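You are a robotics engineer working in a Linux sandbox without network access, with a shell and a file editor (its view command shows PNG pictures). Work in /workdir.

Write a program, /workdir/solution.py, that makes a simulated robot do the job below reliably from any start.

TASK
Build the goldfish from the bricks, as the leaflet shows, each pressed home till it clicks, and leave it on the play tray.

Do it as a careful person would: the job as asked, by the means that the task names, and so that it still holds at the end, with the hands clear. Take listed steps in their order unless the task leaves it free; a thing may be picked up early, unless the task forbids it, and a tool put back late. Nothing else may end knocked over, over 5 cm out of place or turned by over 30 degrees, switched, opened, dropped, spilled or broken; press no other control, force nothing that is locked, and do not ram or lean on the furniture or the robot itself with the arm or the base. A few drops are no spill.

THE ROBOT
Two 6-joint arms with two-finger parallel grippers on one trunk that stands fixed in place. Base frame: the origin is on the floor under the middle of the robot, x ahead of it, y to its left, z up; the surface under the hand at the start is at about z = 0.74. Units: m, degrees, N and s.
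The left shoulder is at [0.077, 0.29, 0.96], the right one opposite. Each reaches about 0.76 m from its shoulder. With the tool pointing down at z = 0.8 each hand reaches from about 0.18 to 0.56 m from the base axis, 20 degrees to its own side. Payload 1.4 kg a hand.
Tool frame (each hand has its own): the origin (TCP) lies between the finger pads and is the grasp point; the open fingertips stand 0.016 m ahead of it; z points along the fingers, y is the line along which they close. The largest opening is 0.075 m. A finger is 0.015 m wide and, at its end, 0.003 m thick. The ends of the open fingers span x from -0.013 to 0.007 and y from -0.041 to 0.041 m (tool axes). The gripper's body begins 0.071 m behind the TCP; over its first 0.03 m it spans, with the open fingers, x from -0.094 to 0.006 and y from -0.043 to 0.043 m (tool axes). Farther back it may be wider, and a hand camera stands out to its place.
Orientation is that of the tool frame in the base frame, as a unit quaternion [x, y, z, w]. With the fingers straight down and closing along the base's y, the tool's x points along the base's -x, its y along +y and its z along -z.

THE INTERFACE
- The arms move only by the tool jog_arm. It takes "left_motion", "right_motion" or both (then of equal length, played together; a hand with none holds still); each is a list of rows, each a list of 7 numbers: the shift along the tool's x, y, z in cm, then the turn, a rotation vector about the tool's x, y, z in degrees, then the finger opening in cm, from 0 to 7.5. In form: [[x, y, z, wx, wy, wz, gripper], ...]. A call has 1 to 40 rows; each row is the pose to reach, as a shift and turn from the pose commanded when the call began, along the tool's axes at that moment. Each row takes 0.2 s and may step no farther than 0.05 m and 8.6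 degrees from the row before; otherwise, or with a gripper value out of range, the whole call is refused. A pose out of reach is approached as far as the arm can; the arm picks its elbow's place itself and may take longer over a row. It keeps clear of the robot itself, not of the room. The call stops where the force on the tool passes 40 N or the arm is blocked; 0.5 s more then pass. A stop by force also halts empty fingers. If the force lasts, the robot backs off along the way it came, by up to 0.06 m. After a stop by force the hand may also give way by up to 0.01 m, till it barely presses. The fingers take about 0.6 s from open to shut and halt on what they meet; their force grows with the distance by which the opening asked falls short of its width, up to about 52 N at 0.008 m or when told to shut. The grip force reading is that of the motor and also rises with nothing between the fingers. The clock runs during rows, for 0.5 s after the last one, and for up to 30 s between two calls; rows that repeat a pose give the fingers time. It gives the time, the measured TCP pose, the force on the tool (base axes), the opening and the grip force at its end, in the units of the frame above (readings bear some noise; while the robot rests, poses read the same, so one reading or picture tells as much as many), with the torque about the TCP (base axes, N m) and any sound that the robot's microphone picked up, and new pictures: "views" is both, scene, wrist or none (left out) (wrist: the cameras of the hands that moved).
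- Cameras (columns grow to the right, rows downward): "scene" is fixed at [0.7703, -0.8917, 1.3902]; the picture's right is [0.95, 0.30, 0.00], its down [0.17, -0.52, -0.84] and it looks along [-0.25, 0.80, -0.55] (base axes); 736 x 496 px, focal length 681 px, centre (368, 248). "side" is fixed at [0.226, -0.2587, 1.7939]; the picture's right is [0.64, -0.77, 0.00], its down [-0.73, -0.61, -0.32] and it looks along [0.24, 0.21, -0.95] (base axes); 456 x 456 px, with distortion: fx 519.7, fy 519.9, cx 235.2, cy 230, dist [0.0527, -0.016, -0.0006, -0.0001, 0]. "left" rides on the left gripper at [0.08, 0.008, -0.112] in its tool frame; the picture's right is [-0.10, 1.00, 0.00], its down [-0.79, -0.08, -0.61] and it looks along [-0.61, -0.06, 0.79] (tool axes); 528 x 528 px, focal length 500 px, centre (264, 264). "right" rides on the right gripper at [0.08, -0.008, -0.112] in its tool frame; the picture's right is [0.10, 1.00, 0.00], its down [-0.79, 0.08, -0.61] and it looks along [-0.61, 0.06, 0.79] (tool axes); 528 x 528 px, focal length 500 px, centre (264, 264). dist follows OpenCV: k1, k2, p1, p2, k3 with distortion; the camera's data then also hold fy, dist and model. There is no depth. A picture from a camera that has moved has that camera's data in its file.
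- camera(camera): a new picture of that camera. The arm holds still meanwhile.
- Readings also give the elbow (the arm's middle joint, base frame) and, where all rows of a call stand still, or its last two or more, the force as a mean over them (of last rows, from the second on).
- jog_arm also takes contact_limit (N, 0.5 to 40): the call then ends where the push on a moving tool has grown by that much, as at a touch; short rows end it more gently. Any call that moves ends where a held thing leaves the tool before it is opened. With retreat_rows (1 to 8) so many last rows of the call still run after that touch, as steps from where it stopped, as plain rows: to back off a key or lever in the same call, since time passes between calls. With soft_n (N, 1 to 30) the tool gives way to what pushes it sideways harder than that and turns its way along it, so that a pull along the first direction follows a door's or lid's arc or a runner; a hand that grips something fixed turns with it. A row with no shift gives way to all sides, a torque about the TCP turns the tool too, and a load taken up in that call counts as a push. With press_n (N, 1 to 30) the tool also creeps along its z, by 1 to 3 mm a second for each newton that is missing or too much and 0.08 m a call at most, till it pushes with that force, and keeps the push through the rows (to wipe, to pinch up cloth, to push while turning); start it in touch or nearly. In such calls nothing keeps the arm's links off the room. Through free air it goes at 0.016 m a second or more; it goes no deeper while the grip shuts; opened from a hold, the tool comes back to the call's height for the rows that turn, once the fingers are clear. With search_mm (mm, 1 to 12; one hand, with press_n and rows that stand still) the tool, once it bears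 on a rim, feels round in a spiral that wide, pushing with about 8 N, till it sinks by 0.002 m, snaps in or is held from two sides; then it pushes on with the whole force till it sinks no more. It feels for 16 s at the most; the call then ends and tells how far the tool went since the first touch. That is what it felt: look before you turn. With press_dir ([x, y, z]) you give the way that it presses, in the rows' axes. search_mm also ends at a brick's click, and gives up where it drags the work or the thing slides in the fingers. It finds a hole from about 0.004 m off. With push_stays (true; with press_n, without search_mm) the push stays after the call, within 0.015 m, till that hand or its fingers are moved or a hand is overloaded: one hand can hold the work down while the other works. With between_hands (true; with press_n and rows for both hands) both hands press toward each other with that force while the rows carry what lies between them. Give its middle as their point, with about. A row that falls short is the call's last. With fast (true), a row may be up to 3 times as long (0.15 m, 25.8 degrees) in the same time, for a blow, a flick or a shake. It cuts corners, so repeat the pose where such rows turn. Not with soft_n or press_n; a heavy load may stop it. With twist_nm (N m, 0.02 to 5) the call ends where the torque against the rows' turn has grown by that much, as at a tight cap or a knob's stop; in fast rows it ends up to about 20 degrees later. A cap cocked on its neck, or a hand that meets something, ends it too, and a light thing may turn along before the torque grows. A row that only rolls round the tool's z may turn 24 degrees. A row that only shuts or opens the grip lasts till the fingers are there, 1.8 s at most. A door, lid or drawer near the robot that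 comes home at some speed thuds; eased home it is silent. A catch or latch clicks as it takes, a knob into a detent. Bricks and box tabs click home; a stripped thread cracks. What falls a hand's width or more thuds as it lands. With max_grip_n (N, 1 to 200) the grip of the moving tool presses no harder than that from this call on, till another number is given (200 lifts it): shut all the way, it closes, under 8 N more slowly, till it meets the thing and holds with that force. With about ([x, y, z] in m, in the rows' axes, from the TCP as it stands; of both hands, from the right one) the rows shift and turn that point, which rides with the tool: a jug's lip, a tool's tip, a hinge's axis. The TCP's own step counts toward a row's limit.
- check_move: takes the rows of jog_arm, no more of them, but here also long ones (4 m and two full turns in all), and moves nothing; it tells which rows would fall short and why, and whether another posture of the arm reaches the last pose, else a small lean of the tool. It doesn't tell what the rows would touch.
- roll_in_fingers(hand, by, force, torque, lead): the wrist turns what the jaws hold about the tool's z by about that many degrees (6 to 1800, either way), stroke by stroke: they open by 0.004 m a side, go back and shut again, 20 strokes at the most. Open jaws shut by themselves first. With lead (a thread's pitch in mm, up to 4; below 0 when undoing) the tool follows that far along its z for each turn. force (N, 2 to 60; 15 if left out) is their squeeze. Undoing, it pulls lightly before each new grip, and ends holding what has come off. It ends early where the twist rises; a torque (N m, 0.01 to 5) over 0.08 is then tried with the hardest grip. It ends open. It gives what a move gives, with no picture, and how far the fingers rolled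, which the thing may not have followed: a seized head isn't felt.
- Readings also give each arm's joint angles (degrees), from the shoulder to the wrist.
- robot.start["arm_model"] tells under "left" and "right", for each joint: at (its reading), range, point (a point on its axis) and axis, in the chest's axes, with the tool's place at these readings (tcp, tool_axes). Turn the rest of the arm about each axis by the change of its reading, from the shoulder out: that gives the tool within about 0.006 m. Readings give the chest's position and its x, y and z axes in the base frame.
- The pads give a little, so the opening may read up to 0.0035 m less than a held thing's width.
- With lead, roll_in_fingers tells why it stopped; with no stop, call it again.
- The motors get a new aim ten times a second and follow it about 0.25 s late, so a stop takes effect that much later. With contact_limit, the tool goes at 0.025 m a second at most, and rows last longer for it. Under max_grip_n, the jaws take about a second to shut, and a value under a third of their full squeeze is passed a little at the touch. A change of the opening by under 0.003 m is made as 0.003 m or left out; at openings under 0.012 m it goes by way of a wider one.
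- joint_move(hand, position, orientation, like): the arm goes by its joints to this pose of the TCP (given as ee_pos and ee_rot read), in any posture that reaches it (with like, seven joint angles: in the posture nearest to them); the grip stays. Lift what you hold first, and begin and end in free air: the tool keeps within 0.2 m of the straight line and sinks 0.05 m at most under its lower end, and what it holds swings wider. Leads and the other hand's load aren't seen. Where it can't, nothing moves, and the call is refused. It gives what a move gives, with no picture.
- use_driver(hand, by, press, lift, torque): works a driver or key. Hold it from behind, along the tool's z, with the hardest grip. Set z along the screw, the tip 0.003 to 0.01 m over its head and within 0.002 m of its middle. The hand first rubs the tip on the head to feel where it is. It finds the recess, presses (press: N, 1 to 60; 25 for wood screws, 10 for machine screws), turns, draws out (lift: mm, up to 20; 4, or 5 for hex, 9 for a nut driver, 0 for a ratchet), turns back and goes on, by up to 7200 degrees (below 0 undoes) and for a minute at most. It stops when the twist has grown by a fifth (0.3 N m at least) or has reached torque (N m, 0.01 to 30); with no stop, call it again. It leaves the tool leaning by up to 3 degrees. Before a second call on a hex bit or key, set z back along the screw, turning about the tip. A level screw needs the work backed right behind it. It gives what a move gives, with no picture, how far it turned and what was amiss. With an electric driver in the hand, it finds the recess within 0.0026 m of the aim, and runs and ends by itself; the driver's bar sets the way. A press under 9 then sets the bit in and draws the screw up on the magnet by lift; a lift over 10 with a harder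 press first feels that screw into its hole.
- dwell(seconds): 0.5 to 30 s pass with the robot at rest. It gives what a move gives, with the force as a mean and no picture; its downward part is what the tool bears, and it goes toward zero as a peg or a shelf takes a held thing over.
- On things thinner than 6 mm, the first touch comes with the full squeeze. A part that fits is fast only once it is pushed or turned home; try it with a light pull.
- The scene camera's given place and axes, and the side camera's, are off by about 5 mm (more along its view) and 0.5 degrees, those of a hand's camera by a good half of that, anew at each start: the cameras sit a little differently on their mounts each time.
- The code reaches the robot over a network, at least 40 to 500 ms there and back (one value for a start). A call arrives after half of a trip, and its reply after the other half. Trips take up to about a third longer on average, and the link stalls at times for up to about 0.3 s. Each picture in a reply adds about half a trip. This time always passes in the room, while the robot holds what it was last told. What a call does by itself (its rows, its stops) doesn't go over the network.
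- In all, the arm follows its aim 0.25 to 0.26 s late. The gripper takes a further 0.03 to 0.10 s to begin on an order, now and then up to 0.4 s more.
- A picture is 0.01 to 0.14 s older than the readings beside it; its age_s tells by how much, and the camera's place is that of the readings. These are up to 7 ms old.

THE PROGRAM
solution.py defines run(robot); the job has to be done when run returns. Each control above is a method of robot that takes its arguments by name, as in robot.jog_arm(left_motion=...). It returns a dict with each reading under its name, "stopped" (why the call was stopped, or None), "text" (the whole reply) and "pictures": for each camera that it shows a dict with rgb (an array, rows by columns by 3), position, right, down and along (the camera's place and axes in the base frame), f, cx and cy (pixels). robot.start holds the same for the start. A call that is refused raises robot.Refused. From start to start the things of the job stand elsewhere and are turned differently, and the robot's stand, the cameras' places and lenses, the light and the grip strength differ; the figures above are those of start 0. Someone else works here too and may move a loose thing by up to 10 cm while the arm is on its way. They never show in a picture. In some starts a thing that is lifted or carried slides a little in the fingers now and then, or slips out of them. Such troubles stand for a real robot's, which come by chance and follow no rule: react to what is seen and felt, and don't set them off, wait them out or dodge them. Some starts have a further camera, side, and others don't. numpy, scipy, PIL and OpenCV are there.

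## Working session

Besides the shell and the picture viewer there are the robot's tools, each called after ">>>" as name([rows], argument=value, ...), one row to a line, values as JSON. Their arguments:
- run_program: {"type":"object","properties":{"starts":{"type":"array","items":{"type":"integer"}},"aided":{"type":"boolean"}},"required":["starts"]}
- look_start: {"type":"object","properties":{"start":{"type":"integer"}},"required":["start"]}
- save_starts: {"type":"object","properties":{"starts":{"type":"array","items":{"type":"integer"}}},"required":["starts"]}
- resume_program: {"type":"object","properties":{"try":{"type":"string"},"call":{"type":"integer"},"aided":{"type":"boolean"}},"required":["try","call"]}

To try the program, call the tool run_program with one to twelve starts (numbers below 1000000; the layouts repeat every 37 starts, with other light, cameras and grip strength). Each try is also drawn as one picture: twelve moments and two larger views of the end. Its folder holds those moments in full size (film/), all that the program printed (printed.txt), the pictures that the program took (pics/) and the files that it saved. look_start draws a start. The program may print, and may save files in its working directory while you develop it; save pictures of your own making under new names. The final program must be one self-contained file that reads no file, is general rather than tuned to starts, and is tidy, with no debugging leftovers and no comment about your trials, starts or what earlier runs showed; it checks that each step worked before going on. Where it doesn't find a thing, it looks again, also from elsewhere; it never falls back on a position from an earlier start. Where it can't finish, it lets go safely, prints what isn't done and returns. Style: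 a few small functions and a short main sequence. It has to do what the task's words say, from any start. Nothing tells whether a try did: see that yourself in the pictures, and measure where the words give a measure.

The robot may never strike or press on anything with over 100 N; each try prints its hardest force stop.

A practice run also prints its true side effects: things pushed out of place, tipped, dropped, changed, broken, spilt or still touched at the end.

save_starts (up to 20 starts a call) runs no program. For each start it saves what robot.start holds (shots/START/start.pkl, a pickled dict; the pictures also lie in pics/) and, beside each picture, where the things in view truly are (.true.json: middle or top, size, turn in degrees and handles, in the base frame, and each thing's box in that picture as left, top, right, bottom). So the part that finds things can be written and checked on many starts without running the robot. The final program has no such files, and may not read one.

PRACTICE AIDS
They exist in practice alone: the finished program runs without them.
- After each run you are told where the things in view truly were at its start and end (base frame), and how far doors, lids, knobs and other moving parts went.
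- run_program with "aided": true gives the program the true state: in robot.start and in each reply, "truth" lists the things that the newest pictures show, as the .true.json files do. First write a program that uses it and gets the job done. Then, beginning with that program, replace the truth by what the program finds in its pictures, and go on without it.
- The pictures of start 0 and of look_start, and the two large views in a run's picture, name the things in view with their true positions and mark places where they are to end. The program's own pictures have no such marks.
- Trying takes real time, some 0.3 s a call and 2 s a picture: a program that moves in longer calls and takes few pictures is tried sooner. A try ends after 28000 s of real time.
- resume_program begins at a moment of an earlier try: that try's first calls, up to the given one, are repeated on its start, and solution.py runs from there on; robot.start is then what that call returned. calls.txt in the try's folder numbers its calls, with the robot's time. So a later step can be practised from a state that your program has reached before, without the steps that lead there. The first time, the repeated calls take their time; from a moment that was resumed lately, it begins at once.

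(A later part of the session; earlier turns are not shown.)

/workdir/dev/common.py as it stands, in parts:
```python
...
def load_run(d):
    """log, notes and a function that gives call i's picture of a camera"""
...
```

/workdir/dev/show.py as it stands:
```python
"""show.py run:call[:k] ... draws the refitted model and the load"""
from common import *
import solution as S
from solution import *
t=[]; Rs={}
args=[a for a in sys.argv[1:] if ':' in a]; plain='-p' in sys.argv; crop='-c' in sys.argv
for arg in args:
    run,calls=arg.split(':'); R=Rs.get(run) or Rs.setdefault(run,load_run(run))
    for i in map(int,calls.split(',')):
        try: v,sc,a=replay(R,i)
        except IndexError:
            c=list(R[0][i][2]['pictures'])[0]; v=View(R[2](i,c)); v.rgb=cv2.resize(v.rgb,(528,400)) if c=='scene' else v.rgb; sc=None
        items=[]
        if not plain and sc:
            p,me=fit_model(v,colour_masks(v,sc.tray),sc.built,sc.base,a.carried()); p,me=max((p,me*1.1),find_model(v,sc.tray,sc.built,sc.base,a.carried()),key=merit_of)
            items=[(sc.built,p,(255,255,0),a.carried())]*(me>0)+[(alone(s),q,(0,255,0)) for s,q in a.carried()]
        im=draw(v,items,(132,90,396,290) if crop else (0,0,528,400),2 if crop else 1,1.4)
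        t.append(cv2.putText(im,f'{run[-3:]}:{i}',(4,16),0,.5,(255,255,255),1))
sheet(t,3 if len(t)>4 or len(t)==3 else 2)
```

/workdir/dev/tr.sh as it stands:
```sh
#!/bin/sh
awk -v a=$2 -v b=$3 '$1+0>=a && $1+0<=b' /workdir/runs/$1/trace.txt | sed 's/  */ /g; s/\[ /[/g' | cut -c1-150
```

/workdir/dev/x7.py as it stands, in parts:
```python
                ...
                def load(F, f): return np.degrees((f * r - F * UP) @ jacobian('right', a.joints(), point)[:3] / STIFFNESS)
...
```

>>> run_program(starts=[702,739,686,723,679,671,701,666,677,697,690,695])

```text
start 702: the program ran to its end; ended at 2004 s after 721 calls; force stops 1, the hardest at 108 N; side effects: none; picture: runs/037_start702/film.png
truly, at the start (base frame, m): play tray top [0.555, -0.005, 0.744], turned -89.0 degrees; blue base plate middle [0.489, -0.008, 0.749], turned 92.0 degrees; light blue two-by-three brick middle [0.641, 0.018, 0.756], turned -89.0 degrees; green round brick middle [0.461, -0.146, 0.756], turned -87.0 degrees; white two-by-four building plate middle [0.512, 0.256, 0.749], turned -86.0 degrees; green round plate middle [0.523, -0.148, 0.749], turned 93.0 degrees; orange two-by-four brick middle [0.572, 0.259, 0.756], turned 93.0 degrees; orange two-by-three brick middle [0.585, -0.214, 0.756], turned 94.0 degrees; yellow two-by-four building plate middle [0.523, -0.227, 0.749], turned 92.0 degrees; orange two-by-three building plate middle [0.639, 0.095, 0.749], turned -90.0 degrees; orange two-by-four building plate middle [0.635, 0.258, 0.749], turned -88.0 degrees; orange two-by-two brick middle [0.463, -0.212, 0.756], turned -91.0 degrees; orange two-by-two sloped brick middle [0.581, -0.148, 0.756], turned -90.0 degrees; red two-by-two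 sloped brick middle [0.516, 0.179, 0.756], turned 89.0 degrees; white one-by-two brick middle [0.442, 0.274, 0.756], turned -92.0 degrees; black round brick middle [0.442, 0.217, 0.756], turned 94.0 degrees
truly, at the end (base frame, m): play tray top [0.551, -0.005, 0.744], turned -89.0 degrees; blue base plate middle [0.48, -0.016, 0.749], turned 80.0 degrees; light blue two-by-three brick middle [0.481, -0.008, 0.762], turned 80.0 degrees; green round brick middle [0.472, -0.063, 0.762], turned -10.0 degrees; white two-by-four building plate middle [0.48, -0.016, 0.775], turned -100.0 degrees; green round plate middle [0.472, -0.063, 0.775], turned 80.0 degrees; orange two-by-four brick middle [0.474, -0.047, 0.788], turned 80.0 degrees; orange two-by-three brick middle [0.484, 0.008, 0.788], turned 80.0 degrees; yellow two-by-four building plate middle [0.48, -0.016, 0.801], turned 170.0 degrees; orange two-by-three building plate middle [0.487, 0.024, 0.8], turned -100.0 degrees; orange two-by-four building plate middle [0.472, -0.063, 0.8], turned -100.0 degrees; orange two-by-two brick middle [0.48, -0.016, 0.813], turned -100.0 degrees; orange two-by-two sloped brick middle [0.475, -0.047, 0.813], turned -100.0 degrees; red two-by-two sloped brick middle [0.469, -0.079, 0.813], turned 79.0 degrees; white one-by-two brick middle [0.485, 0.008, 0.813], turned 170.0 degrees; black round brick middle [0.479, 0.025, 0.813], turned -91.0 degrees
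Setback: the light blue 2x3 brick isn't where it was
Setback: the light blue 2x3 brick can't be fetched from where it seems to lie
Setback: the orange 2x3 plate can't be fetched from where it seems to lie
Setback: the orange 2x3 plate isn't where it was
Setback: the red 2x2 sloped brick isn't where it was
Setback: the base plate isn't where it was
Setback: the red 2x3 sloped brick isn't where it was
All bricks are in place, but 1 of them weren't heard to click.
real time 3366 in calls 3145 calls 722 pictures 549 clock 2004.0
BUILT 17

start 739: the program ran to its end; ended at 1347 s after 529 calls; force stops 0; side effects: none; picture: runs/037_start739/film.png
truly, at the start (base frame, m): play tray top [0.555, -0.005, 0.744], turned -89.0 degrees; blue base plate middle [0.489, -0.008, 0.749], turned 92.0 degrees; light blue two-by-three brick middle [0.641, 0.018, 0.756], turned -89.0 degrees; green round brick middle [0.461, -0.146, 0.756], turned -87.0 degrees; white two-by-four building plate middle [0.512, 0.256, 0.749], turned -86.0 degrees; green round plate middle [0.523, -0.148, 0.749], turned 93.0 degrees; orange two-by-four brick middle [0.572, 0.259, 0.756], turned 93.0 degrees; orange two-by-three brick middle [0.585, -0.214, 0.756], turned 94.0 degrees; yellow two-by-four building plate middle [0.523, -0.227, 0.749], turned 92.0 degrees; orange two-by-three building plate middle [0.639, 0.095, 0.749], turned -90.0 degrees; orange two-by-four building plate middle [0.635, 0.258, 0.749], turned -88.0 degrees; orange two-by-two brick middle [0.463, -0.212, 0.756], turned -91.0 degrees; orange two-by-two sloped brick middle [0.581, -0.148, 0.756], turned -90.0 degrees; red two-by-two sloped brick middle [0.516, 0.179, 0.756], turned 89.0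 degrees; white one-by-two brick middle [0.442, 0.274, 0.756], turned -92.0 degrees; black round brick middle [0.442, 0.217, 0.756], turned 94.0 degrees
truly, at the end (base frame, m): play tray top [0.556, -0.005, 0.744], turned -89.0 degrees; blue base plate middle [0.493, -0.063, 0.749], turned 92.0 degrees; light blue two-by-three brick middle [0.493, -0.055, 0.762], turned -87.0 degrees; green round brick middle [0.495, -0.111, 0.762], turned 93.0 degrees; white two-by-four building plate middle [0.493, -0.063, 0.775], turned -88.0 degrees; green round plate middle [0.496, -0.111, 0.775], turned 93.0 degrees; orange two-by-four brick middle [0.495, -0.095, 0.788], turned 93.0 degrees; orange two-by-three brick middle [0.492, -0.039, 0.788], turned 92.0 degrees; yellow two-by-four building plate middle [0.494, -0.063, 0.801], turned -177.0 degrees; orange two-by-three building plate middle [0.492, -0.023, 0.8], turned 92.0 degrees; orange two-by-four building plate middle [0.496, -0.111, 0.801], turned -87.0 degrees; orange two-by-two brick middle [0.494, -0.063, 0.813], turned -87.0 degrees; orange two-by-two sloped brick middle [0.495, -0.095, 0.813], turned -87.0 degrees; red two-by-two sloped brick middle [0.497, -0.127, 0.813], turned 93.0 degrees; white one-by-two brick middle [0.493, -0.039, 0.813], turned 3.0 degrees; black round brick middle [0.484, -0.023, 0.813], turned -59.0 degrees
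Setback: the light blue 2x3 brick can't be fetched from where it seems to lie
Setback: the orange 2x3 plate can't be fetched from where it seems to lie
Setback: the orange 2x3 plate isn't where it was
Setback: the fingers didn't get round the brick
Setback: the red 2x3 sloped brick isn't where it was
The goldfish is built.
real time 2070 in calls 1884 calls 530 pictures 378 clock 1347.2
BUILT 17

start 686: the program ran to its end; ended at 930 s after 379 calls; force stops 0; side effects: none; picture: runs/037_start686/film.png
truly, at the start (base frame, m): play tray top [0.52, -0.093, 0.744], turned -110.0 degrees; blue base plate middle [0.457, -0.072, 0.749], turned 72.0 degrees; light blue two-by-three brick middle [0.608, -0.102, 0.756], turned -110.0 degrees; green round brick middle [0.381, -0.191, 0.756], turned -108.0 degrees; white two-by-four building plate middle [0.573, 0.167, 0.749], turned -106.0 degrees; green round plate middle [0.438, -0.214, 0.749], turned 72.0 degrees; orange two-by-four brick middle [0.63, 0.148, 0.756], turned 72.0 degrees; orange two-by-three brick middle [0.473, -0.299, 0.756], turned 73.0 degrees; yellow two-by-four building plate middle [0.41, -0.289, 0.749], turned 71.0 degrees; orange two-by-three building plate middle [0.634, -0.029, 0.749], turned -110.0 degrees; orange two-by-four building plate middle [0.688, 0.124, 0.749], turned -109.0 degrees; orange two-by-two brick middle [0.36, -0.253, 0.756], turned -112.0 degrees; orange two-by-two sloped brick middle [0.493, -0.235, 0.756], turned -111.0 degrees; red two-by-two sloped brick middle [0.549, 0.094, 0.756], turned 68.0 degrees; white one-by-two brick middle [0.513, 0.209, 0.756], turned -113.0 degrees; black round brick middle [0.494, 0.155, 0.756], turned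 73.0 degrees
truly, at the end (base frame, m): play tray top [0.52, -0.093, 0.744], turned -110.0 degrees; blue base plate middle [0.459, -0.063, 0.749], turned 71.0 degrees; light blue two-by-three brick middle [0.462, -0.055, 0.762], turned 71.0 degrees; green round brick middle [0.444, -0.108, 0.762], turned 161.0 degrees; white two-by-four building plate middle [0.459, -0.063, 0.775], turned 71.0 degrees; green round plate middle [0.444, -0.108, 0.775], turned 71.0 degrees; orange two-by-four brick middle [0.449, -0.093, 0.788], turned 71.0 degrees; orange two-by-three brick middle [0.467, -0.04, 0.788], turned 71.0 degrees; yellow two-by-four building plate middle [0.459, -0.062, 0.801], turned 161.0 degrees; orange two-by-three building plate middle [0.472, -0.025, 0.8], turned -109.0 degrees; orange two-by-four building plate middle [0.444, -0.108, 0.8], turned -109.0 degrees; orange two-by-two brick middle [0.459, -0.063, 0.813], turned -109.0 degrees; orange two-by-two sloped brick middle [0.449, -0.093, 0.813], turned -108.0 degrees; red two-by-two sloped brick middle [0.439, -0.123, 0.813], turned 71.0 degrees; white one-by-two brick middle [0.467, -0.04, 0.813], turned -19.0 degrees; black round brick middle [0.465, -0.022, 0.813], turned 123.0 degrees
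The goldfish is built.
real time 1427 in calls 1311 calls 380 pictures 267 clock 930.1
BUILT 17

start 723: the program ran to its end; ended at 1093 s after 459 calls; force stops 0; side effects: none; picture: runs/037_start723/film.png
truly, at the start (base frame, m): play tray top [0.52, -0.093, 0.744], turned -110.0 degrees; blue base plate middle [0.457, -0.072, 0.749], turned 72.0 degrees; light blue two-by-three brick middle [0.608, -0.102, 0.756], turned -110.0 degrees; green round brick middle [0.381, -0.191, 0.756], turned -108.0 degrees; white two-by-four building plate middle [0.573, 0.167, 0.749], turned -106.0 degrees; green round plate middle [0.438, -0.214, 0.749], turned 72.0 degrees; orange two-by-four brick middle [0.63, 0.148, 0.756], turned 72.0 degrees; orange two-by-three brick middle [0.473, -0.299, 0.756], turned 73.0 degrees; yellow two-by-four building plate middle [0.41, -0.289, 0.749], turned 71.0 degrees; orange two-by-three building plate middle [0.634, -0.029, 0.749], turned -110.0 degrees; orange two-by-four building plate middle [0.688, 0.124, 0.749], turned -109.0 degrees; orange two-by-two brick middle [0.36, -0.253, 0.756], turned -112.0 degrees; orange two-by-two sloped brick middle [0.493, -0.235, 0.756], turned -111.0 degrees; red two-by-two sloped brick middle [0.549, 0.094, 0.756], turned 68.0 degrees; white one-by-two brick middle [0.513, 0.209, 0.756], turned -113.0 degrees; black round brick middle [0.494, 0.155, 0.756], turned 73.0 degrees
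truly, at the end (base frame, m): play tray top [0.52, -0.093, 0.744], turned -110.0 degrees; blue base plate middle [0.439, -0.061, 0.749], turned 72.0 degrees; light blue two-by-three brick middle [0.441, -0.054, 0.762], turned -108.0 degrees; green round brick middle [0.424, -0.107, 0.762], turned 162.0 degrees; white two-by-four building plate middle [0.439, -0.061, 0.775], turned 72.0 degrees; green round plate middle [0.424, -0.107, 0.775], turned 72.0 degrees; orange two-by-four brick middle [0.429, -0.092, 0.788], turned 72.0 degrees; orange two-by-three brick middle [0.446, -0.039, 0.788], turned 72.0 degrees; yellow two-by-four building plate middle [0.439, -0.061, 0.801], turned 162.0 degrees; orange two-by-three building plate middle [0.451, -0.023, 0.8], turned -108.0 degrees; orange two-by-four building plate middle [0.424, -0.107, 0.801], turned -108.0 degrees; orange two-by-two brick middle [0.439, -0.061, 0.813], turned -108.0 degrees; orange two-by-two sloped brick middle [0.429, -0.092, 0.813], turned -108.0 degrees; red two-by-two sloped brick middle [0.419, -0.122, 0.813], turned 72.0 degrees; white one-by-two brick middle [0.446, -0.038, 0.813], turned -18.0 degrees; black round brick middle [0.444, -0.021, 0.813], turned 113.0 degrees
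Setback: the orange 2x4 plate isn't where it was
Setback: the orange 2x3 plate isn't where it was
Setback: the red 2x3 sloped brick isn't where it was
The goldfish is built.
real time 1820 in calls 1668 calls 460 pictures 334 clock 1093.2
BUILT 17

start 679: the program ran to its end; ended at 1151 s after 466 calls; force stops 0; side effects: none; picture: runs/037_start679/film.png
truly, at the start (base frame, m): play tray top [0.547, -0.023, 0.744], turned -86.0 degrees; blue base plate middle [0.481, -0.029, 0.749], turned 95.0 degrees; light blue two-by-three brick middle [0.631, 0.004, 0.756], turned -87.0 degrees; green round brick middle [0.459, -0.168, 0.756], turned -85.0 degrees; white two-by-four building plate middle [0.492, 0.236, 0.749], turned -83.0 degrees; green round plate middle [0.521, -0.167, 0.749], turned 96.0 degrees; orange two-by-four brick middle [0.552, 0.241, 0.756], turned 95.0 degrees; orange two-by-three brick middle [0.587, -0.231, 0.756], turned 97.0 degrees; yellow two-by-four building plate middle [0.525, -0.247, 0.749], turned 94.0 degrees; orange two-by-three building plate middle [0.626, 0.081, 0.749], turned -87.0 degrees; orange two-by-four building plate middle [0.614, 0.243, 0.749], turned -85.0 degrees; orange two-by-two brick middle [0.465, -0.234, 0.756], turned -89.0 degrees; orange two-by-two sloped brick middle [0.58, -0.165, 0.756], turned -88.0 degrees; red two-by-two sloped brick middle [0.499, 0.159, 0.756], turned 91.0 degrees; white one-by-two brick middle [0.42, 0.25, 0.756], turned -89.0 degrees; black round brick middle [0.424, 0.193, 0.756], turned 96.0 degrees
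truly, at the end (base frame, m): play tray top [0.547, -0.023, 0.744], turned -86.0 degrees; blue base plate middle [0.481, -0.027, 0.749], turned 95.0 degrees; light blue two-by-three brick middle [0.48, -0.019, 0.762], turned -85.0 degrees; green round brick middle [0.484, -0.075, 0.762], turned -85.0 degrees; white two-by-four building plate middle [0.48, -0.027, 0.775], turned -85.0 degrees; green round plate middle [0.484, -0.075, 0.775], turned -175.0 degrees; orange two-by-four brick middle [0.483, -0.059, 0.788], turned 95.0 degrees; orange two-by-three brick middle [0.479, -0.003, 0.788], turned 95.0 degrees; yellow two-by-four building plate middle [0.48, -0.027, 0.801], turned -175.0 degrees; orange two-by-three building plate middle [0.477, 0.013, 0.8], turned -85.0 degrees; orange two-by-four building plate middle [0.484, -0.075, 0.801], turned 95.0 degrees; orange two-by-two brick middle [0.48, -0.027, 0.814], turned -85.0 degrees; orange two-by-two sloped brick middle [0.483, -0.059, 0.813], turned -85.0 degrees; red two-by-two sloped brick middle [0.486, -0.091, 0.813], turned 95.0 degrees; white one-by-two brick middle [0.478, -0.003, 0.813], turned -175.0 degrees; black round brick middle [0.469, 0.013, 0.813], turned 136.0 degrees
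Setback: the fingers didn't get round the brick
Setback: the orange 2x2 brick isn't where it was
The goldfish is built.
real time 1874 in calls 1728 calls 467 pictures 359 clock 1150.7
BUILT 17

start 671: the program ran to its end; ended at 1472 s after 513 calls; force stops 1, the hardest at 40 N; side effects: none; picture: runs/037_start671/film.png
truly, at the start (base frame, m): play tray top [0.525, 0.019, 0.744], turned 101.0 degrees; blue base plate middle [0.59, 0.032, 0.749], turned -78.0 degrees; light blue two-by-three brick middle [0.444, -0.018, 0.756], turned 100.0 degrees; green round brick middle [0.595, 0.173, 0.756], turned 102.0 degrees; white two-by-four building plate middle [0.61, -0.232, 0.749], turned 104.0 degrees; green round plate middle [0.534, 0.165, 0.749], turned -77.0 degrees; orange two-by-four brick middle [0.551, -0.245, 0.756], turned -78.0 degrees; orange two-by-three brick middle [0.461, 0.22, 0.756], turned -76.0 degrees; yellow two-by-four building plate middle [0.521, 0.243, 0.749], turned -79.0 degrees; orange two-by-three building plate middle [0.458, -0.094, 0.749], turned 100.0 degrees; orange two-by-four building plate middle [0.489, -0.253, 0.749], turned 101.0 degrees; orange two-by-two brick middle [0.582, 0.238, 0.756], turned 98.0 degrees; orange two-by-two sloped brick middle [0.476, 0.155, 0.756], turned 99.0 degrees; red two-by-two sloped brick middle [0.594, -0.157, 0.756], turned -82.0 degrees; white one-by-two brick middle [0.683, -0.238, 0.756], turned 98.0 degrees; black round brick middle [0.673, -0.182, 0.756], turned -77.0 degrees
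truly, at the end (base frame, m): play tray top [0.525, 0.019, 0.744], turned 101.0 degrees; blue base plate middle [0.495, 0.038, 0.749], turned -109.0 degrees; light blue two-by-three brick middle [0.498, 0.046, 0.762], turned 71.0 degrees; green round brick middle [0.48, -0.008, 0.762], turned 71.0 degrees; white two-by-four building plate middle [0.495, 0.038, 0.775], turned 71.0 degrees; green round plate middle [0.48, -0.008, 0.775], turned -19.0 degrees; orange two-by-four brick middle [0.485, 0.008, 0.788], turned -109.0 degrees; orange two-by-three brick middle [0.503, 0.061, 0.788], turned -109.0 degrees; yellow two-by-four building plate middle [0.495, 0.038, 0.801], turned 161.0 degrees; orange two-by-three building plate middle [0.508, 0.076, 0.8], turned 71.0 degrees; orange two-by-four building plate middle [0.48, -0.008, 0.801], turned 71.0 degrees; orange two-by-two brick middle [0.495, 0.038, 0.813], turned -19.0 degrees; orange two-by-two sloped brick middle [0.485, 0.008, 0.813], turned -109.0 degrees; red two-by-two sloped brick middle [0.475, -0.023, 0.813], turned 71.0 degrees; white one-by-two brick middle [0.503, 0.061, 0.813], turned 161.0 degrees; black round brick middle [0.5, 0.079, 0.813], turned -71.0 degrees
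Setback: the fingers didn't get round the brick
The goldfish is built.
real time 2348 in calls 2207 calls 514 pictures 386 clock 1471.7
BUILT 17

start 701: the program ran to its end; ended at 1594 s after 657 calls; force stops 0; side effects: none; picture: runs/037_start701/film.png
truly, at the start (base frame, m): play tray top [0.545, 0.001, 0.744], turned -92.0 degrees; blue base plate middle [0.478, 0.001, 0.749], turned 90.0 degrees; light blue two-by-three brick middle [0.631, 0.019, 0.756], turned -92.0 degrees; green round brick middle [0.443, -0.136, 0.756], turned -90.0 degrees; white two-by-four building plate middle [0.514, 0.264, 0.749], turned -88.0 degrees; green round plate middle [0.505, -0.141, 0.749], turned 90.0 degrees; orange two-by-four brick middle [0.575, 0.263, 0.756], turned 90.0 degrees; orange two-by-three brick middle [0.564, -0.21, 0.756], turned 91.0 degrees; yellow two-by-four building plate middle [0.501, -0.22, 0.749], turned 89.0 degrees; orange two-by-three building plate middle [0.634, 0.097, 0.749], turned -92.0 degrees; orange two-by-four building plate middle [0.637, 0.259, 0.749], turned -91.0 degrees; orange two-by-two brick middle [0.442, -0.202, 0.756], turned -94.0 degrees; orange two-by-two sloped brick middle [0.564, -0.143, 0.756], turned -93.0 degrees; red two-by-two sloped brick middle [0.515, 0.187, 0.756], turned 86.0 degrees; white one-by-two brick middle [0.445, 0.285, 0.756], turned -94.0 degrees; black round brick middle [0.443, 0.228, 0.756], turned 91.0 degrees
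truly, at the end (base frame, m): play tray top [0.545, 0.002, 0.744], turned -92.0 degrees; blue base plate middle [0.467, 0.0, 0.749], turned 89.0 degrees; light blue two-by-three brick middle [0.467, 0.008, 0.762], turned -91.0 degrees; green round brick middle [0.466, -0.048, 0.762], turned 179.0 degrees; white two-by-four building plate middle [0.467, 0.0, 0.775], turned -91.0 degrees; green round plate middle [0.466, -0.048, 0.775], turned 89.0 degrees; orange two-by-four brick middle [0.466, -0.032, 0.788], turned 89.0 degrees; orange two-by-three brick middle [0.468, 0.024, 0.788], turned 89.0 degrees; yellow two-by-four building plate middle [0.467, 0.0, 0.8], turned 179.0 degrees; orange two-by-three building plate middle [0.468, 0.04, 0.8], turned -92.0 degrees; orange two-by-four building plate middle [0.466, -0.048, 0.8], turned -91.0 degrees; orange two-by-two brick middle [0.467, 0.0, 0.813], turned -91.0 degrees; orange two-by-two sloped brick middle [0.466, -0.032, 0.813], turned -91.0 degrees; red two-by-two sloped brick middle [0.466, -0.064, 0.813], turned 89.0 degrees; white one-by-two brick middle [0.468, 0.024, 0.813], turned 179.0 degrees; black round brick middle [0.46, 0.04, 0.813], turned 90.0 degrees
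Setback: the green 2x2 round plate isn't where it was
Setback: the base plate has moved
All bricks are in place, but 1 of them weren't heard to click.
real time 2806 in calls 2627 calls 658 pictures 528 clock 1593.8
BUILT 17

start 666: the program ran to its end; ended at 1220 s after 424 calls; force stops 0; side effects: none; picture: runs/037_start666/film.png
truly, at the start (base frame, m): play tray top [0.532, -0.088, 0.744], turned -89.0 degrees; blue base plate middle [0.465, -0.091, 0.749], turned 92.0 degrees; light blue two-by-three brick middle [0.617, -0.066, 0.756], turned -89.0 degrees; green round brick middle [0.437, -0.229, 0.756], turned -87.0 degrees; white two-by-four building plate middle [0.489, 0.173, 0.749], turned -86.0 degrees; green round plate middle [0.499, -0.231, 0.749], turned 93.0 degrees; orange two-by-four brick middle [0.549, 0.176, 0.756], turned 93.0 degrees; orange two-by-three brick middle [0.561, -0.297, 0.756], turned 94.0 degrees; yellow two-by-four building plate middle [0.499, -0.31, 0.749], turned 92.0 degrees; orange two-by-three building plate middle [0.616, 0.012, 0.749], turned -90.0 degrees; orange two-by-four building plate middle [0.612, 0.174, 0.749], turned -88.0 degrees; orange two-by-two brick middle [0.439, -0.295, 0.756], turned -91.0 degrees; orange two-by-two sloped brick middle [0.557, -0.231, 0.756], turned -90.0 degrees; red two-by-two sloped brick middle [0.493, 0.096, 0.756], turned 89.0 degrees; white one-by-two brick middle [0.418, 0.191, 0.756], turned -92.0 degrees; black round brick middle [0.419, 0.134, 0.756], turned 93.0 degrees
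truly, at the end (base frame, m): play tray top [0.532, -0.089, 0.744], turned -89.0 degrees; blue base plate middle [0.456, -0.092, 0.749], turned 92.0 degrees; light blue two-by-three brick middle [0.456, -0.084, 0.762], turned 92.0 degrees; green round brick middle [0.458, -0.14, 0.762], turned -88.0 degrees; white two-by-four building plate middle [0.456, -0.092, 0.775], turned -88.0 degrees; green round plate middle [0.458, -0.14, 0.775], turned -178.0 degrees; orange two-by-four brick middle [0.457, -0.124, 0.788], turned 92.0 degrees; orange two-by-three brick middle [0.455, -0.068, 0.788], turned 92.0 degrees; yellow two-by-four building plate middle [0.456, -0.092, 0.801], turned -178.0 degrees; orange two-by-three building plate middle [0.455, -0.052, 0.8], turned -88.0 degrees; orange two-by-four building plate middle [0.458, -0.14, 0.8], turned 92.0 degrees; orange two-by-two brick middle [0.456, -0.092, 0.813], turned -88.0 degrees; orange two-by-two sloped brick middle [0.457, -0.124, 0.813], turned -88.0 degrees; red two-by-two sloped brick middle [0.459, -0.156, 0.813], turned 92.0 degrees; white one-by-two brick middle [0.455, -0.068, 0.813], turned -178.0 degrees; black round brick middle [0.463, -0.051, 0.813], turned 44.0 degrees
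The goldfish is built.
real time 1891 in calls 1764 calls 425 pictures 312 clock 1219.4
BUILT 17

start 677: the program ran to its end; ended at 1115 s after 419 calls; force stops 0; side effects: none; picture: runs/037_start677/film.png
truly, at the start (base frame, m): play tray top [0.513, 0.205, 0.744], turned 92.0 degrees; blue base plate middle [0.58, 0.209, 0.749], turned -87.0 degrees; light blue two-by-three brick middle [0.428, 0.181, 0.756], turned 92.0 degrees; green round brick middle [0.605, 0.347, 0.756], turned 94.0 degrees; white two-by-four building plate middle [0.561, -0.056, 0.749], turned 95.0 degrees; green round plate middle [0.543, 0.348, 0.749], turned -86.0 degrees; orange two-by-four brick middle [0.5, -0.06, 0.756], turned -86.0 degrees; orange two-by-three brick middle [0.48, 0.414, 0.756], turned -85.0 degrees; yellow two-by-four building plate middle [0.542, 0.428, 0.749], turned -87.0 degrees; orange two-by-three building plate middle [0.431, 0.103, 0.749], turned 91.0 degrees; orange two-by-four building plate middle [0.437, -0.059, 0.749], turned 93.0 degrees; orange two-by-two brick middle [0.602, 0.413, 0.756], turned 90.0 degrees; orange two-by-two sloped brick middle [0.485, 0.347, 0.756], turned 91.0 degrees; red two-by-two sloped brick middle [0.555, 0.021, 0.756], turned -90.0 degrees; white one-by-two brick middle [0.631, -0.073, 0.756], turned 89.0 degrees; black round brick middle [0.63, -0.015, 0.756], turned -86.0 degrees
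truly, at the end (base frame, m): play tray top [0.513, 0.205, 0.744], turned 92.0 degrees; blue base plate middle [0.528, 0.204, 0.749], turned -109.0 degrees; light blue two-by-three brick middle [0.525, 0.196, 0.762], turned 72.0 degrees; green round brick middle [0.543, 0.249, 0.762], turned 71.0 degrees; white two-by-four building plate middle [0.528, 0.204, 0.775], turned 71.0 degrees; green round plate middle [0.543, 0.249, 0.775], turned 162.0 degrees; orange two-by-four brick middle [0.538, 0.234, 0.788], turned -109.0 degrees; orange two-by-three brick middle [0.52, 0.181, 0.788], turned 72.0 degrees; yellow two-by-four building plate middle [0.528, 0.204, 0.801], turned 161.0 degrees; orange two-by-three building plate middle [0.515, 0.166, 0.8], turned -109.0 degrees; orange two-by-four building plate middle [0.543, 0.249, 0.8], turned -108.0 degrees; orange two-by-two brick middle [0.528, 0.204, 0.813], turned 161.0 degrees; orange two-by-two sloped brick middle [0.538, 0.234, 0.813], turned 71.0 degrees; red two-by-two sloped brick middle [0.548, 0.264, 0.813], turned -108.0 degrees; white one-by-two brick middle [0.52, 0.181, 0.813], turned 161.0 degrees; black round brick middle [0.508, 0.168, 0.813], turned -14.0 degrees
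Setback: the left arm was stopped: out of reach
The goldfish is built.
real time 1819 in calls 1702 calls 420 pictures 317 clock 1114.8
BUILT 17

start 697: the program ran to its end; ended at 1437 s after 538 calls; force stops 0; side effects: none; picture: runs/037_start697/film.png
truly, at the start (base frame, m): play tray top [0.519, 0.058, 0.744], turned 73.0 degrees; blue base plate middle [0.584, 0.04, 0.749], turned -106.0 degrees; light blue two-by-three brick middle [0.431, 0.063, 0.756], turned 72.0 degrees; green round brick middle [0.654, 0.162, 0.756], turned 74.0 degrees; white two-by-four building plate middle [0.479, -0.204, 0.749], turned 76.0 degrees; green round plate middle [0.595, 0.184, 0.749], turned -105.0 degrees; orange two-by-four brick middle [0.42, -0.187, 0.756], turned -106.0 degrees; orange two-by-three brick middle [0.557, 0.266, 0.756], turned -104.0 degrees; yellow two-by-four building plate middle [0.62, 0.259, 0.749], turned -107.0 degrees; orange two-by-three building plate middle [0.408, -0.011, 0.749], turned 72.0 degrees; orange two-by-four building plate middle [0.361, -0.166, 0.749], turned 74.0 degrees; orange two-by-two brick middle [0.672, 0.226, 0.756], turned 70.0 degrees; orange two-by-two sloped brick middle [0.54, 0.202, 0.756], turned 71.0 degrees; red two-by-two sloped brick middle [0.499, -0.129, 0.756], turned -110.0 degrees; white one-by-two brick middle [0.54, -0.243, 0.756], turned 70.0 degrees; black round brick middle [0.557, -0.188, 0.756], turned -105.0 degrees
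truly, at the end (base frame, m): play tray top [0.52, 0.058, 0.744], turned 73.0 degrees; blue base plate middle [0.529, 0.123, 0.749], turned -105.0 degrees; light blue two-by-three brick middle [0.531, 0.131, 0.762], turned -105.0 degrees; green round brick middle [0.517, 0.076, 0.762], turned 75.0 degrees; white two-by-four building plate middle [0.529, 0.123, 0.775], turned 75.0 degrees; green round plate middle [0.517, 0.076, 0.775], turned -105.0 degrees; orange two-by-four brick middle [0.521, 0.092, 0.788], turned -105.0 degrees; orange two-by-three brick middle [0.535, 0.146, 0.788], turned -105.0 degrees; yellow two-by-four building plate middle [0.529, 0.123, 0.801], turned 165.0 degrees; orange two-by-three building plate middle [0.539, 0.162, 0.8], turned 75.0 degrees; orange two-by-four building plate middle [0.517, 0.076, 0.801], turned 75.0 degrees; orange two-by-two brick middle [0.529, 0.123, 0.813], turned -15.0 degrees; orange two-by-two sloped brick middle [0.521, 0.092, 0.813], turned -105.0 degrees; red two-by-two sloped brick middle [0.512, 0.061, 0.813], turned 75.0 degrees; white one-by-two brick middle [0.535, 0.146, 0.813], turned 165.0 degrees; black round brick middle [0.547, 0.16, 0.813], turned -38.0 degrees
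Setback: the orange 2x3 brick isn't where it was
The goldfish is built.
real time 2393 in calls 2225 calls 539 pictures 419 clock 1436.5
BUILT 17

start 690: the program ran to its end; ended at 997 s after 425 calls; force stops 0; side effects: none; picture: runs/037_start690/film.png
truly, at the start (base frame, m): play tray top [0.538, -0.104, 0.744], turned -78.0 degrees; blue base plate middle [0.472, -0.119, 0.749], turned 103.0 degrees; light blue two-by-three brick middle [0.617, -0.066, 0.756], turned -78.0 degrees; green round brick middle [0.471, -0.26, 0.756], turned -76.0 degrees; white two-by-four building plate middle [0.446, 0.145, 0.749], turned -75.0 degrees; green round plate middle [0.532, -0.25, 0.749], turned 104.0 degrees; orange two-by-four brick middle [0.504, 0.159, 0.756], turned 104.0 degrees; orange two-by-three brick middle [0.606, -0.304, 0.756], turned 105.0 degrees; yellow two-by-four building plate middle [0.547, -0.329, 0.749], turned 103.0 degrees; orange two-by-three building plate middle [0.601, 0.01, 0.749], turned -79.0 degrees; orange two-by-four building plate middle [0.566, 0.169, 0.749], turned -77.0 degrees; orange two-by-two brick middle [0.485, -0.325, 0.756], turned -80.0 degrees; orange two-by-two sloped brick middle [0.589, -0.239, 0.756], turned -79.0 degrees; red two-by-two sloped brick middle [0.464, 0.07, 0.756], turned 100.0 degrees; white one-by-two brick middle [0.373, 0.149, 0.756], turned -81.0 degrees; black round brick middle [0.385, 0.093, 0.756], turned 104.0 degrees
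truly, at the end (base frame, m): play tray top [0.538, -0.104, 0.744], turned -78.0 degrees; blue base plate middle [0.468, -0.124, 0.749], turned 105.0 degrees; light blue two-by-three brick middle [0.471, -0.132, 0.762], turned 105.0 degrees; green round brick middle [0.456, -0.078, 0.762], turned -75.0 degrees; white two-by-four building plate middle [0.468, -0.124, 0.775], turned -75.0 degrees; green round plate middle [0.456, -0.078, 0.775], turned 105.0 degrees; orange two-by-four brick middle [0.46, -0.093, 0.788], turned 105.0 degrees; orange two-by-three brick middle [0.475, -0.147, 0.788], turned 105.0 degrees; yellow two-by-four building plate middle [0.468, -0.124, 0.801], turned 15.0 degrees; orange two-by-three building plate middle [0.479, -0.163, 0.8], turned -75.0 degrees; orange two-by-four building plate middle [0.456, -0.078, 0.801], turned -75.0 degrees; orange two-by-two brick middle [0.468, -0.124, 0.813], turned -165.0 degrees; orange two-by-two sloped brick middle [0.476, -0.155, 0.833], turned -75.0 degrees; red two-by-two sloped brick middle [0.452, -0.062, 0.813], turned -75.0 degrees; white one-by-two brick middle [0.474, -0.147, 0.813], turned 15.0 degrees; black round brick middle [0.471, -0.165, 0.813], turned 152.0 degrees
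The goldfish is built.
real time 1615 in calls 1497 calls 426 pictures 317 clock 996.6
BUILT 17

start 695: the program ran to its end; ended at 1193 s after 451 calls; force stops 0; side effects: none; picture: runs/037_start695/film.png
truly, at the start (base frame, m): play tray top [0.525, 0.013, 0.744], turned -93.0 degrees; blue base plate middle [0.458, 0.015, 0.749], turned 88.0 degrees; light blue two-by-three brick middle [0.612, 0.029, 0.756], turned -94.0 degrees; green round brick middle [0.42, -0.12, 0.756], turned -92.0 degrees; white two-by-four building plate middle [0.501, 0.277, 0.749], turned -90.0 degrees; green round plate middle [0.481, -0.127, 0.749], turned 89.0 degrees; orange two-by-four brick middle [0.562, 0.275, 0.756], turned 88.0 degrees; orange two-by-three brick middle [0.538, -0.198, 0.756], turned 90.0 degrees; yellow two-by-four building plate middle [0.475, -0.206, 0.749], turned 87.0 degrees; orange two-by-three building plate middle [0.616, 0.107, 0.749], turned -94.0 degrees; orange two-by-four building plate middle [0.624, 0.269, 0.749], turned -92.0 degrees; orange two-by-two brick middle [0.417, -0.186, 0.756], turned -96.0 degrees; orange two-by-two sloped brick middle [0.539, -0.131, 0.756], turned -95.0 degrees; red two-by-two sloped brick middle [0.5, 0.2, 0.756], turned 84.0 degrees; white one-by-two brick middle [0.433, 0.3, 0.756], turned -96.0 degrees; black round brick middle [0.429, 0.243, 0.756], turned 89.0 degrees
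truly, at the end (base frame, m): play tray top [0.525, 0.013, 0.744], turned -93.0 degrees; blue base plate middle [0.456, 0.026, 0.749], turned 92.0 degrees; light blue two-by-three brick middle [0.456, 0.034, 0.762], turned -88.0 degrees; green round brick middle [0.458, -0.022, 0.762], turned -178.0 degrees; white two-by-four building plate middle [0.456, 0.026, 0.775], turned -88.0 degrees; green round plate middle [0.458, -0.022, 0.775], turned 2.0 degrees; orange two-by-four brick middle [0.457, -0.006, 0.788], turned -88.0 degrees; orange two-by-three brick middle [0.455, 0.05, 0.788], turned 92.0 degrees; yellow two-by-four building plate middle [0.456, 0.026, 0.801], turned -178.0 degrees; orange two-by-three building plate middle [0.455, 0.066, 0.8], turned -88.0 degrees; orange two-by-four building plate middle [0.458, -0.022, 0.801], turned -88.0 degrees; orange two-by-two brick middle [0.456, 0.026, 0.814], turned -88.0 degrees; orange two-by-two sloped brick middle [0.457, -0.006, 0.813], turned -88.0 degrees; red two-by-two sloped brick middle [0.458, -0.038, 0.813], turned 92.0 degrees; white one-by-two brick middle [0.455, 0.05, 0.813], turned -178.0 degrees; black round brick middle [0.447, 0.066, 0.813], turned 86.0 degrees
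The goldfish is built.
real time 2143 in calls 1996 calls 452 pictures 356 clock 1192.5
BUILT 17
```

```bash
cd /workdir/dev && cat > e93.py <<'E'
from common import *
from solution import *
for d in sorted(glob.glob('/workdir/runs/0[23]*')):
    if not os.path.exists(d+'/log.pkl'): continue
    log,notes=pickle.load(open(d+'/log.pkl','rb'))
    for i,e in enumerate(log):
        r=e[2]
        if isinstance(r,dict) and r.get('stopped') and 'force' in r['stopped'] and d[-12:-9]>='028': print(d[-12:],i,r['stopped'][:150])
E
timeout 300 python e93.py
```

```text
030_start581 93 stopped in row 5 (left hand): the force on the tool passed its limit at 40 N (the readings are from after the stop); the commanded pose is now the mea
030_start585 115 stopped in row 5 (left hand): the force on the tool passed its limit at 40 N (the readings are from after the stop); the commanded pose is now the mea
036_start626 730 stopped in row 9 (left hand): the force on the tool passed its limit at 40 N (the readings are from after the stop); the commanded pose is now the mea
036_start630 229 stopped in row 5 (left hand): the force on the tool passed its limit at 40 N (the readings are from after the stop); the commanded pose is now the mea
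037_start671 120 stopped in row 5 (right hand): the force on the tool passed its limit at 40 N (the readings are from after the stop); the commanded pose is now the me
037_start702 430 stopped in row 5 (right hand): the force on the tool passed its limit at 108 N (the readings are from after the stop); the commanded pose is now the m
```

```bash
cd /workdir; dev/tr.sh 037_start702 415 436 | grep -v 'stops so' | cut -c1-140; cd dev; cat > e94.py <<'E'
from common import *
from solution import *
R=load_run(sys.argv[1]); log=R[0]
for i in map(int,sys.argv[2].split(',')):
    name,args,r=log[i][:3]; print(i,name)
    for k,v in args.items():
        if 'motion' in k: h=k.split('_')[0]; print(np.array(v))
    print('  F',r[h+'_ft_force'],'M',r[h+'_moment'],'q',r[h+'_joint angles'],'pos',r[h+'_ee_pos'],r['clock'])
    if r['stopped']: print('\n'.join(l[:300] for l in r['text'].splitlines() if not l.startswith(('left_','right_','chest'))))
E
python e94.py 037_start702 429,430
```

```text
417 straddled [1.88 2.49 -1.49 -1.12 0.35 0.18]
422 tamped [0.5 3. ] 82 tip unclicked 1
424 straddled [0.09 0.73 -4.55 -1.26 0.42 0.3 ]
430 TROUBLE in play the right arm was stopped: stopped in row 5 (right hand): the force on the tool passed its limit at 108 N (the readings 
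432 tamped [2. 3.] 73 tip unclicked 5
432 DONE 14 unclicked 5 merit 0.64 clock 1241.8 real 2048
432 STEP 15 black 1x1 round brick
432 plate [505.1 -5.3 746.5 85.2 1. ]
432 take black 1x1 round brick left yaw 0 tilt -5 tip [0. 0. 19.92] at [454.1 219.5 744. 0. 0. ]
436 see black 1x1 round brick [-17.81 -16.09 -10.44 -3.53 -5.44 -5. ] 0.43
429 jog_arm
[[ 0.29  0.17  0.61 -0.7   0.48  0.17  0.46]
 [ 0.59  0.34  1.22 -1.4   0.96  0.33  0.46]
 [ 0.89  0.53  1.83 -2.1   1.44  0.49  0.46]
 [ 1.19  0.72  2.43 -2.8   1.92  0.65  0.46]
 [ 1.19  0.72  2.43 -2.8   1.92  0.65  0.46]]
  F [0.0, -1.4, 27.2] M [0.28, 0.0, 0.04] q [26.9, 61.0, 0.0, 48.2, 66.2, 76.2, -60.8] pos [0.505, -0.0712, 0.8185] 1235.7
430 jog_arm
[[ 0.27  0.12  0.52 -0.53  0.5   0.12  0.46]
 [ 0.55  0.25  1.03 -1.07  1.    0.23  0.46]
 [ 0.82  0.38  1.54 -1.61  1.5   0.34  0.46]
 [ 1.1   0.52  2.04 -2.15  2.    0.45  0.46]
 [ 1.1   0.52  2.04 -2.15  2.    0.45  0.46]]
  F [2.3, 1.0, 0.6] M [0.03, 0.03, 0.01] q [26.6, 65.2, 0.0, 51.2, 62.0, 77.6, -61.1] pos [0.5007, -0.0816, 0.7703] 1238.3
clock: 1238.3
right joints allow a turn about the tool's z of: [180.0, -50.0]
heard: pop, pop, pop, pop
stops so far: 1, the hardest at 108 N
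stopped in row 5 (right hand): the force on the tool passed its limit at 108 N (the readings are from after the stop); the commanded pose is now the measured one
```

```bash
cd /workdir; dev/tr.sh 037_start702 300 722 | grep 'heard\|tamped\|DONE\|TROUBLE' | cut -c1-90 | sed 's/ merit.*//' | paste -sd'|' | fold -w 220; cd dev; timeout 300 python show.py 037_start702:423,424,425,429,430,432 -p
```

```text
320 heard: click|321 heard: pop|328 heard: click|330 tamped [0.5 3. ] 82 tip unclicked 0|330 DONE 12 unclicked 0|345 heard: click|348 DONE 13 unclicked 0|379 heard: pop|380 heard: click|390 TROUBLE in see_model the base 
plate isn't where it was|396 heard: pop|398 tamped [7.5 2.5] 82 tip unclicked 2|406 heard: click|412 tamped [6.5 3. ] 82 tip unclicked 1|422 tamped [0.5 3. ] 82 tip unclicked 1|430 TROUBLE in play the right arm was stopp
ed: stopped in row 5 (right hand): the force on|432 tamped [2. 3.] 73 tip unclicked 5|432 DONE 14 unclicked 5|447 TROUBLE in see_model the base plate isn't where it was|477 heard: click|480 DONE 15 unclicked 5|481 TROUBL
E in see_brick the red 2x3 sloped brick isn't where it was|494 heard: click|507 heard: click|508 heard: click|511 DONE 16 unclicked 3|538 heard: click|550 heard: click|554 heard: pop|559 heard: click|566 tamped [6.5 3. ]
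 101 tip unclicked 2|579 tamped [6.8 3. ] 83 clasp unclicked 2|591 tamped [5.5 3. ] 101 tip unclicked 2|598 heard: click|600 heard: pop|601 heard: click|605 tamped [4.8 3. ] 83 clasp unclicked 1|613 tamped [0.5 3. ] 82 t
ip unclicked 1|624 tamped [2. 3.] 73 tip unclicked 1|637 tamped [3.2 3. ] 64 clasp unclicked 1|648 tamped [6.5 3. ] 101 tip unclicked 1|662 tamped [6.8 3. ] 83 clasp unclicked 1|674 tamped [5.5 3. ] 101 tip unclicked 1|6
87 tamped [4.8 3. ] 83 clasp unclicked 1|695 tamped [0.5 3. ] 82 tip unclicked 1|708 tamped [2. 3.] 73 tip unclicked 1|720 tamped [3.2 3. ] 64 clasp unclicked 1|720 DONE 17 unclicked 1
```

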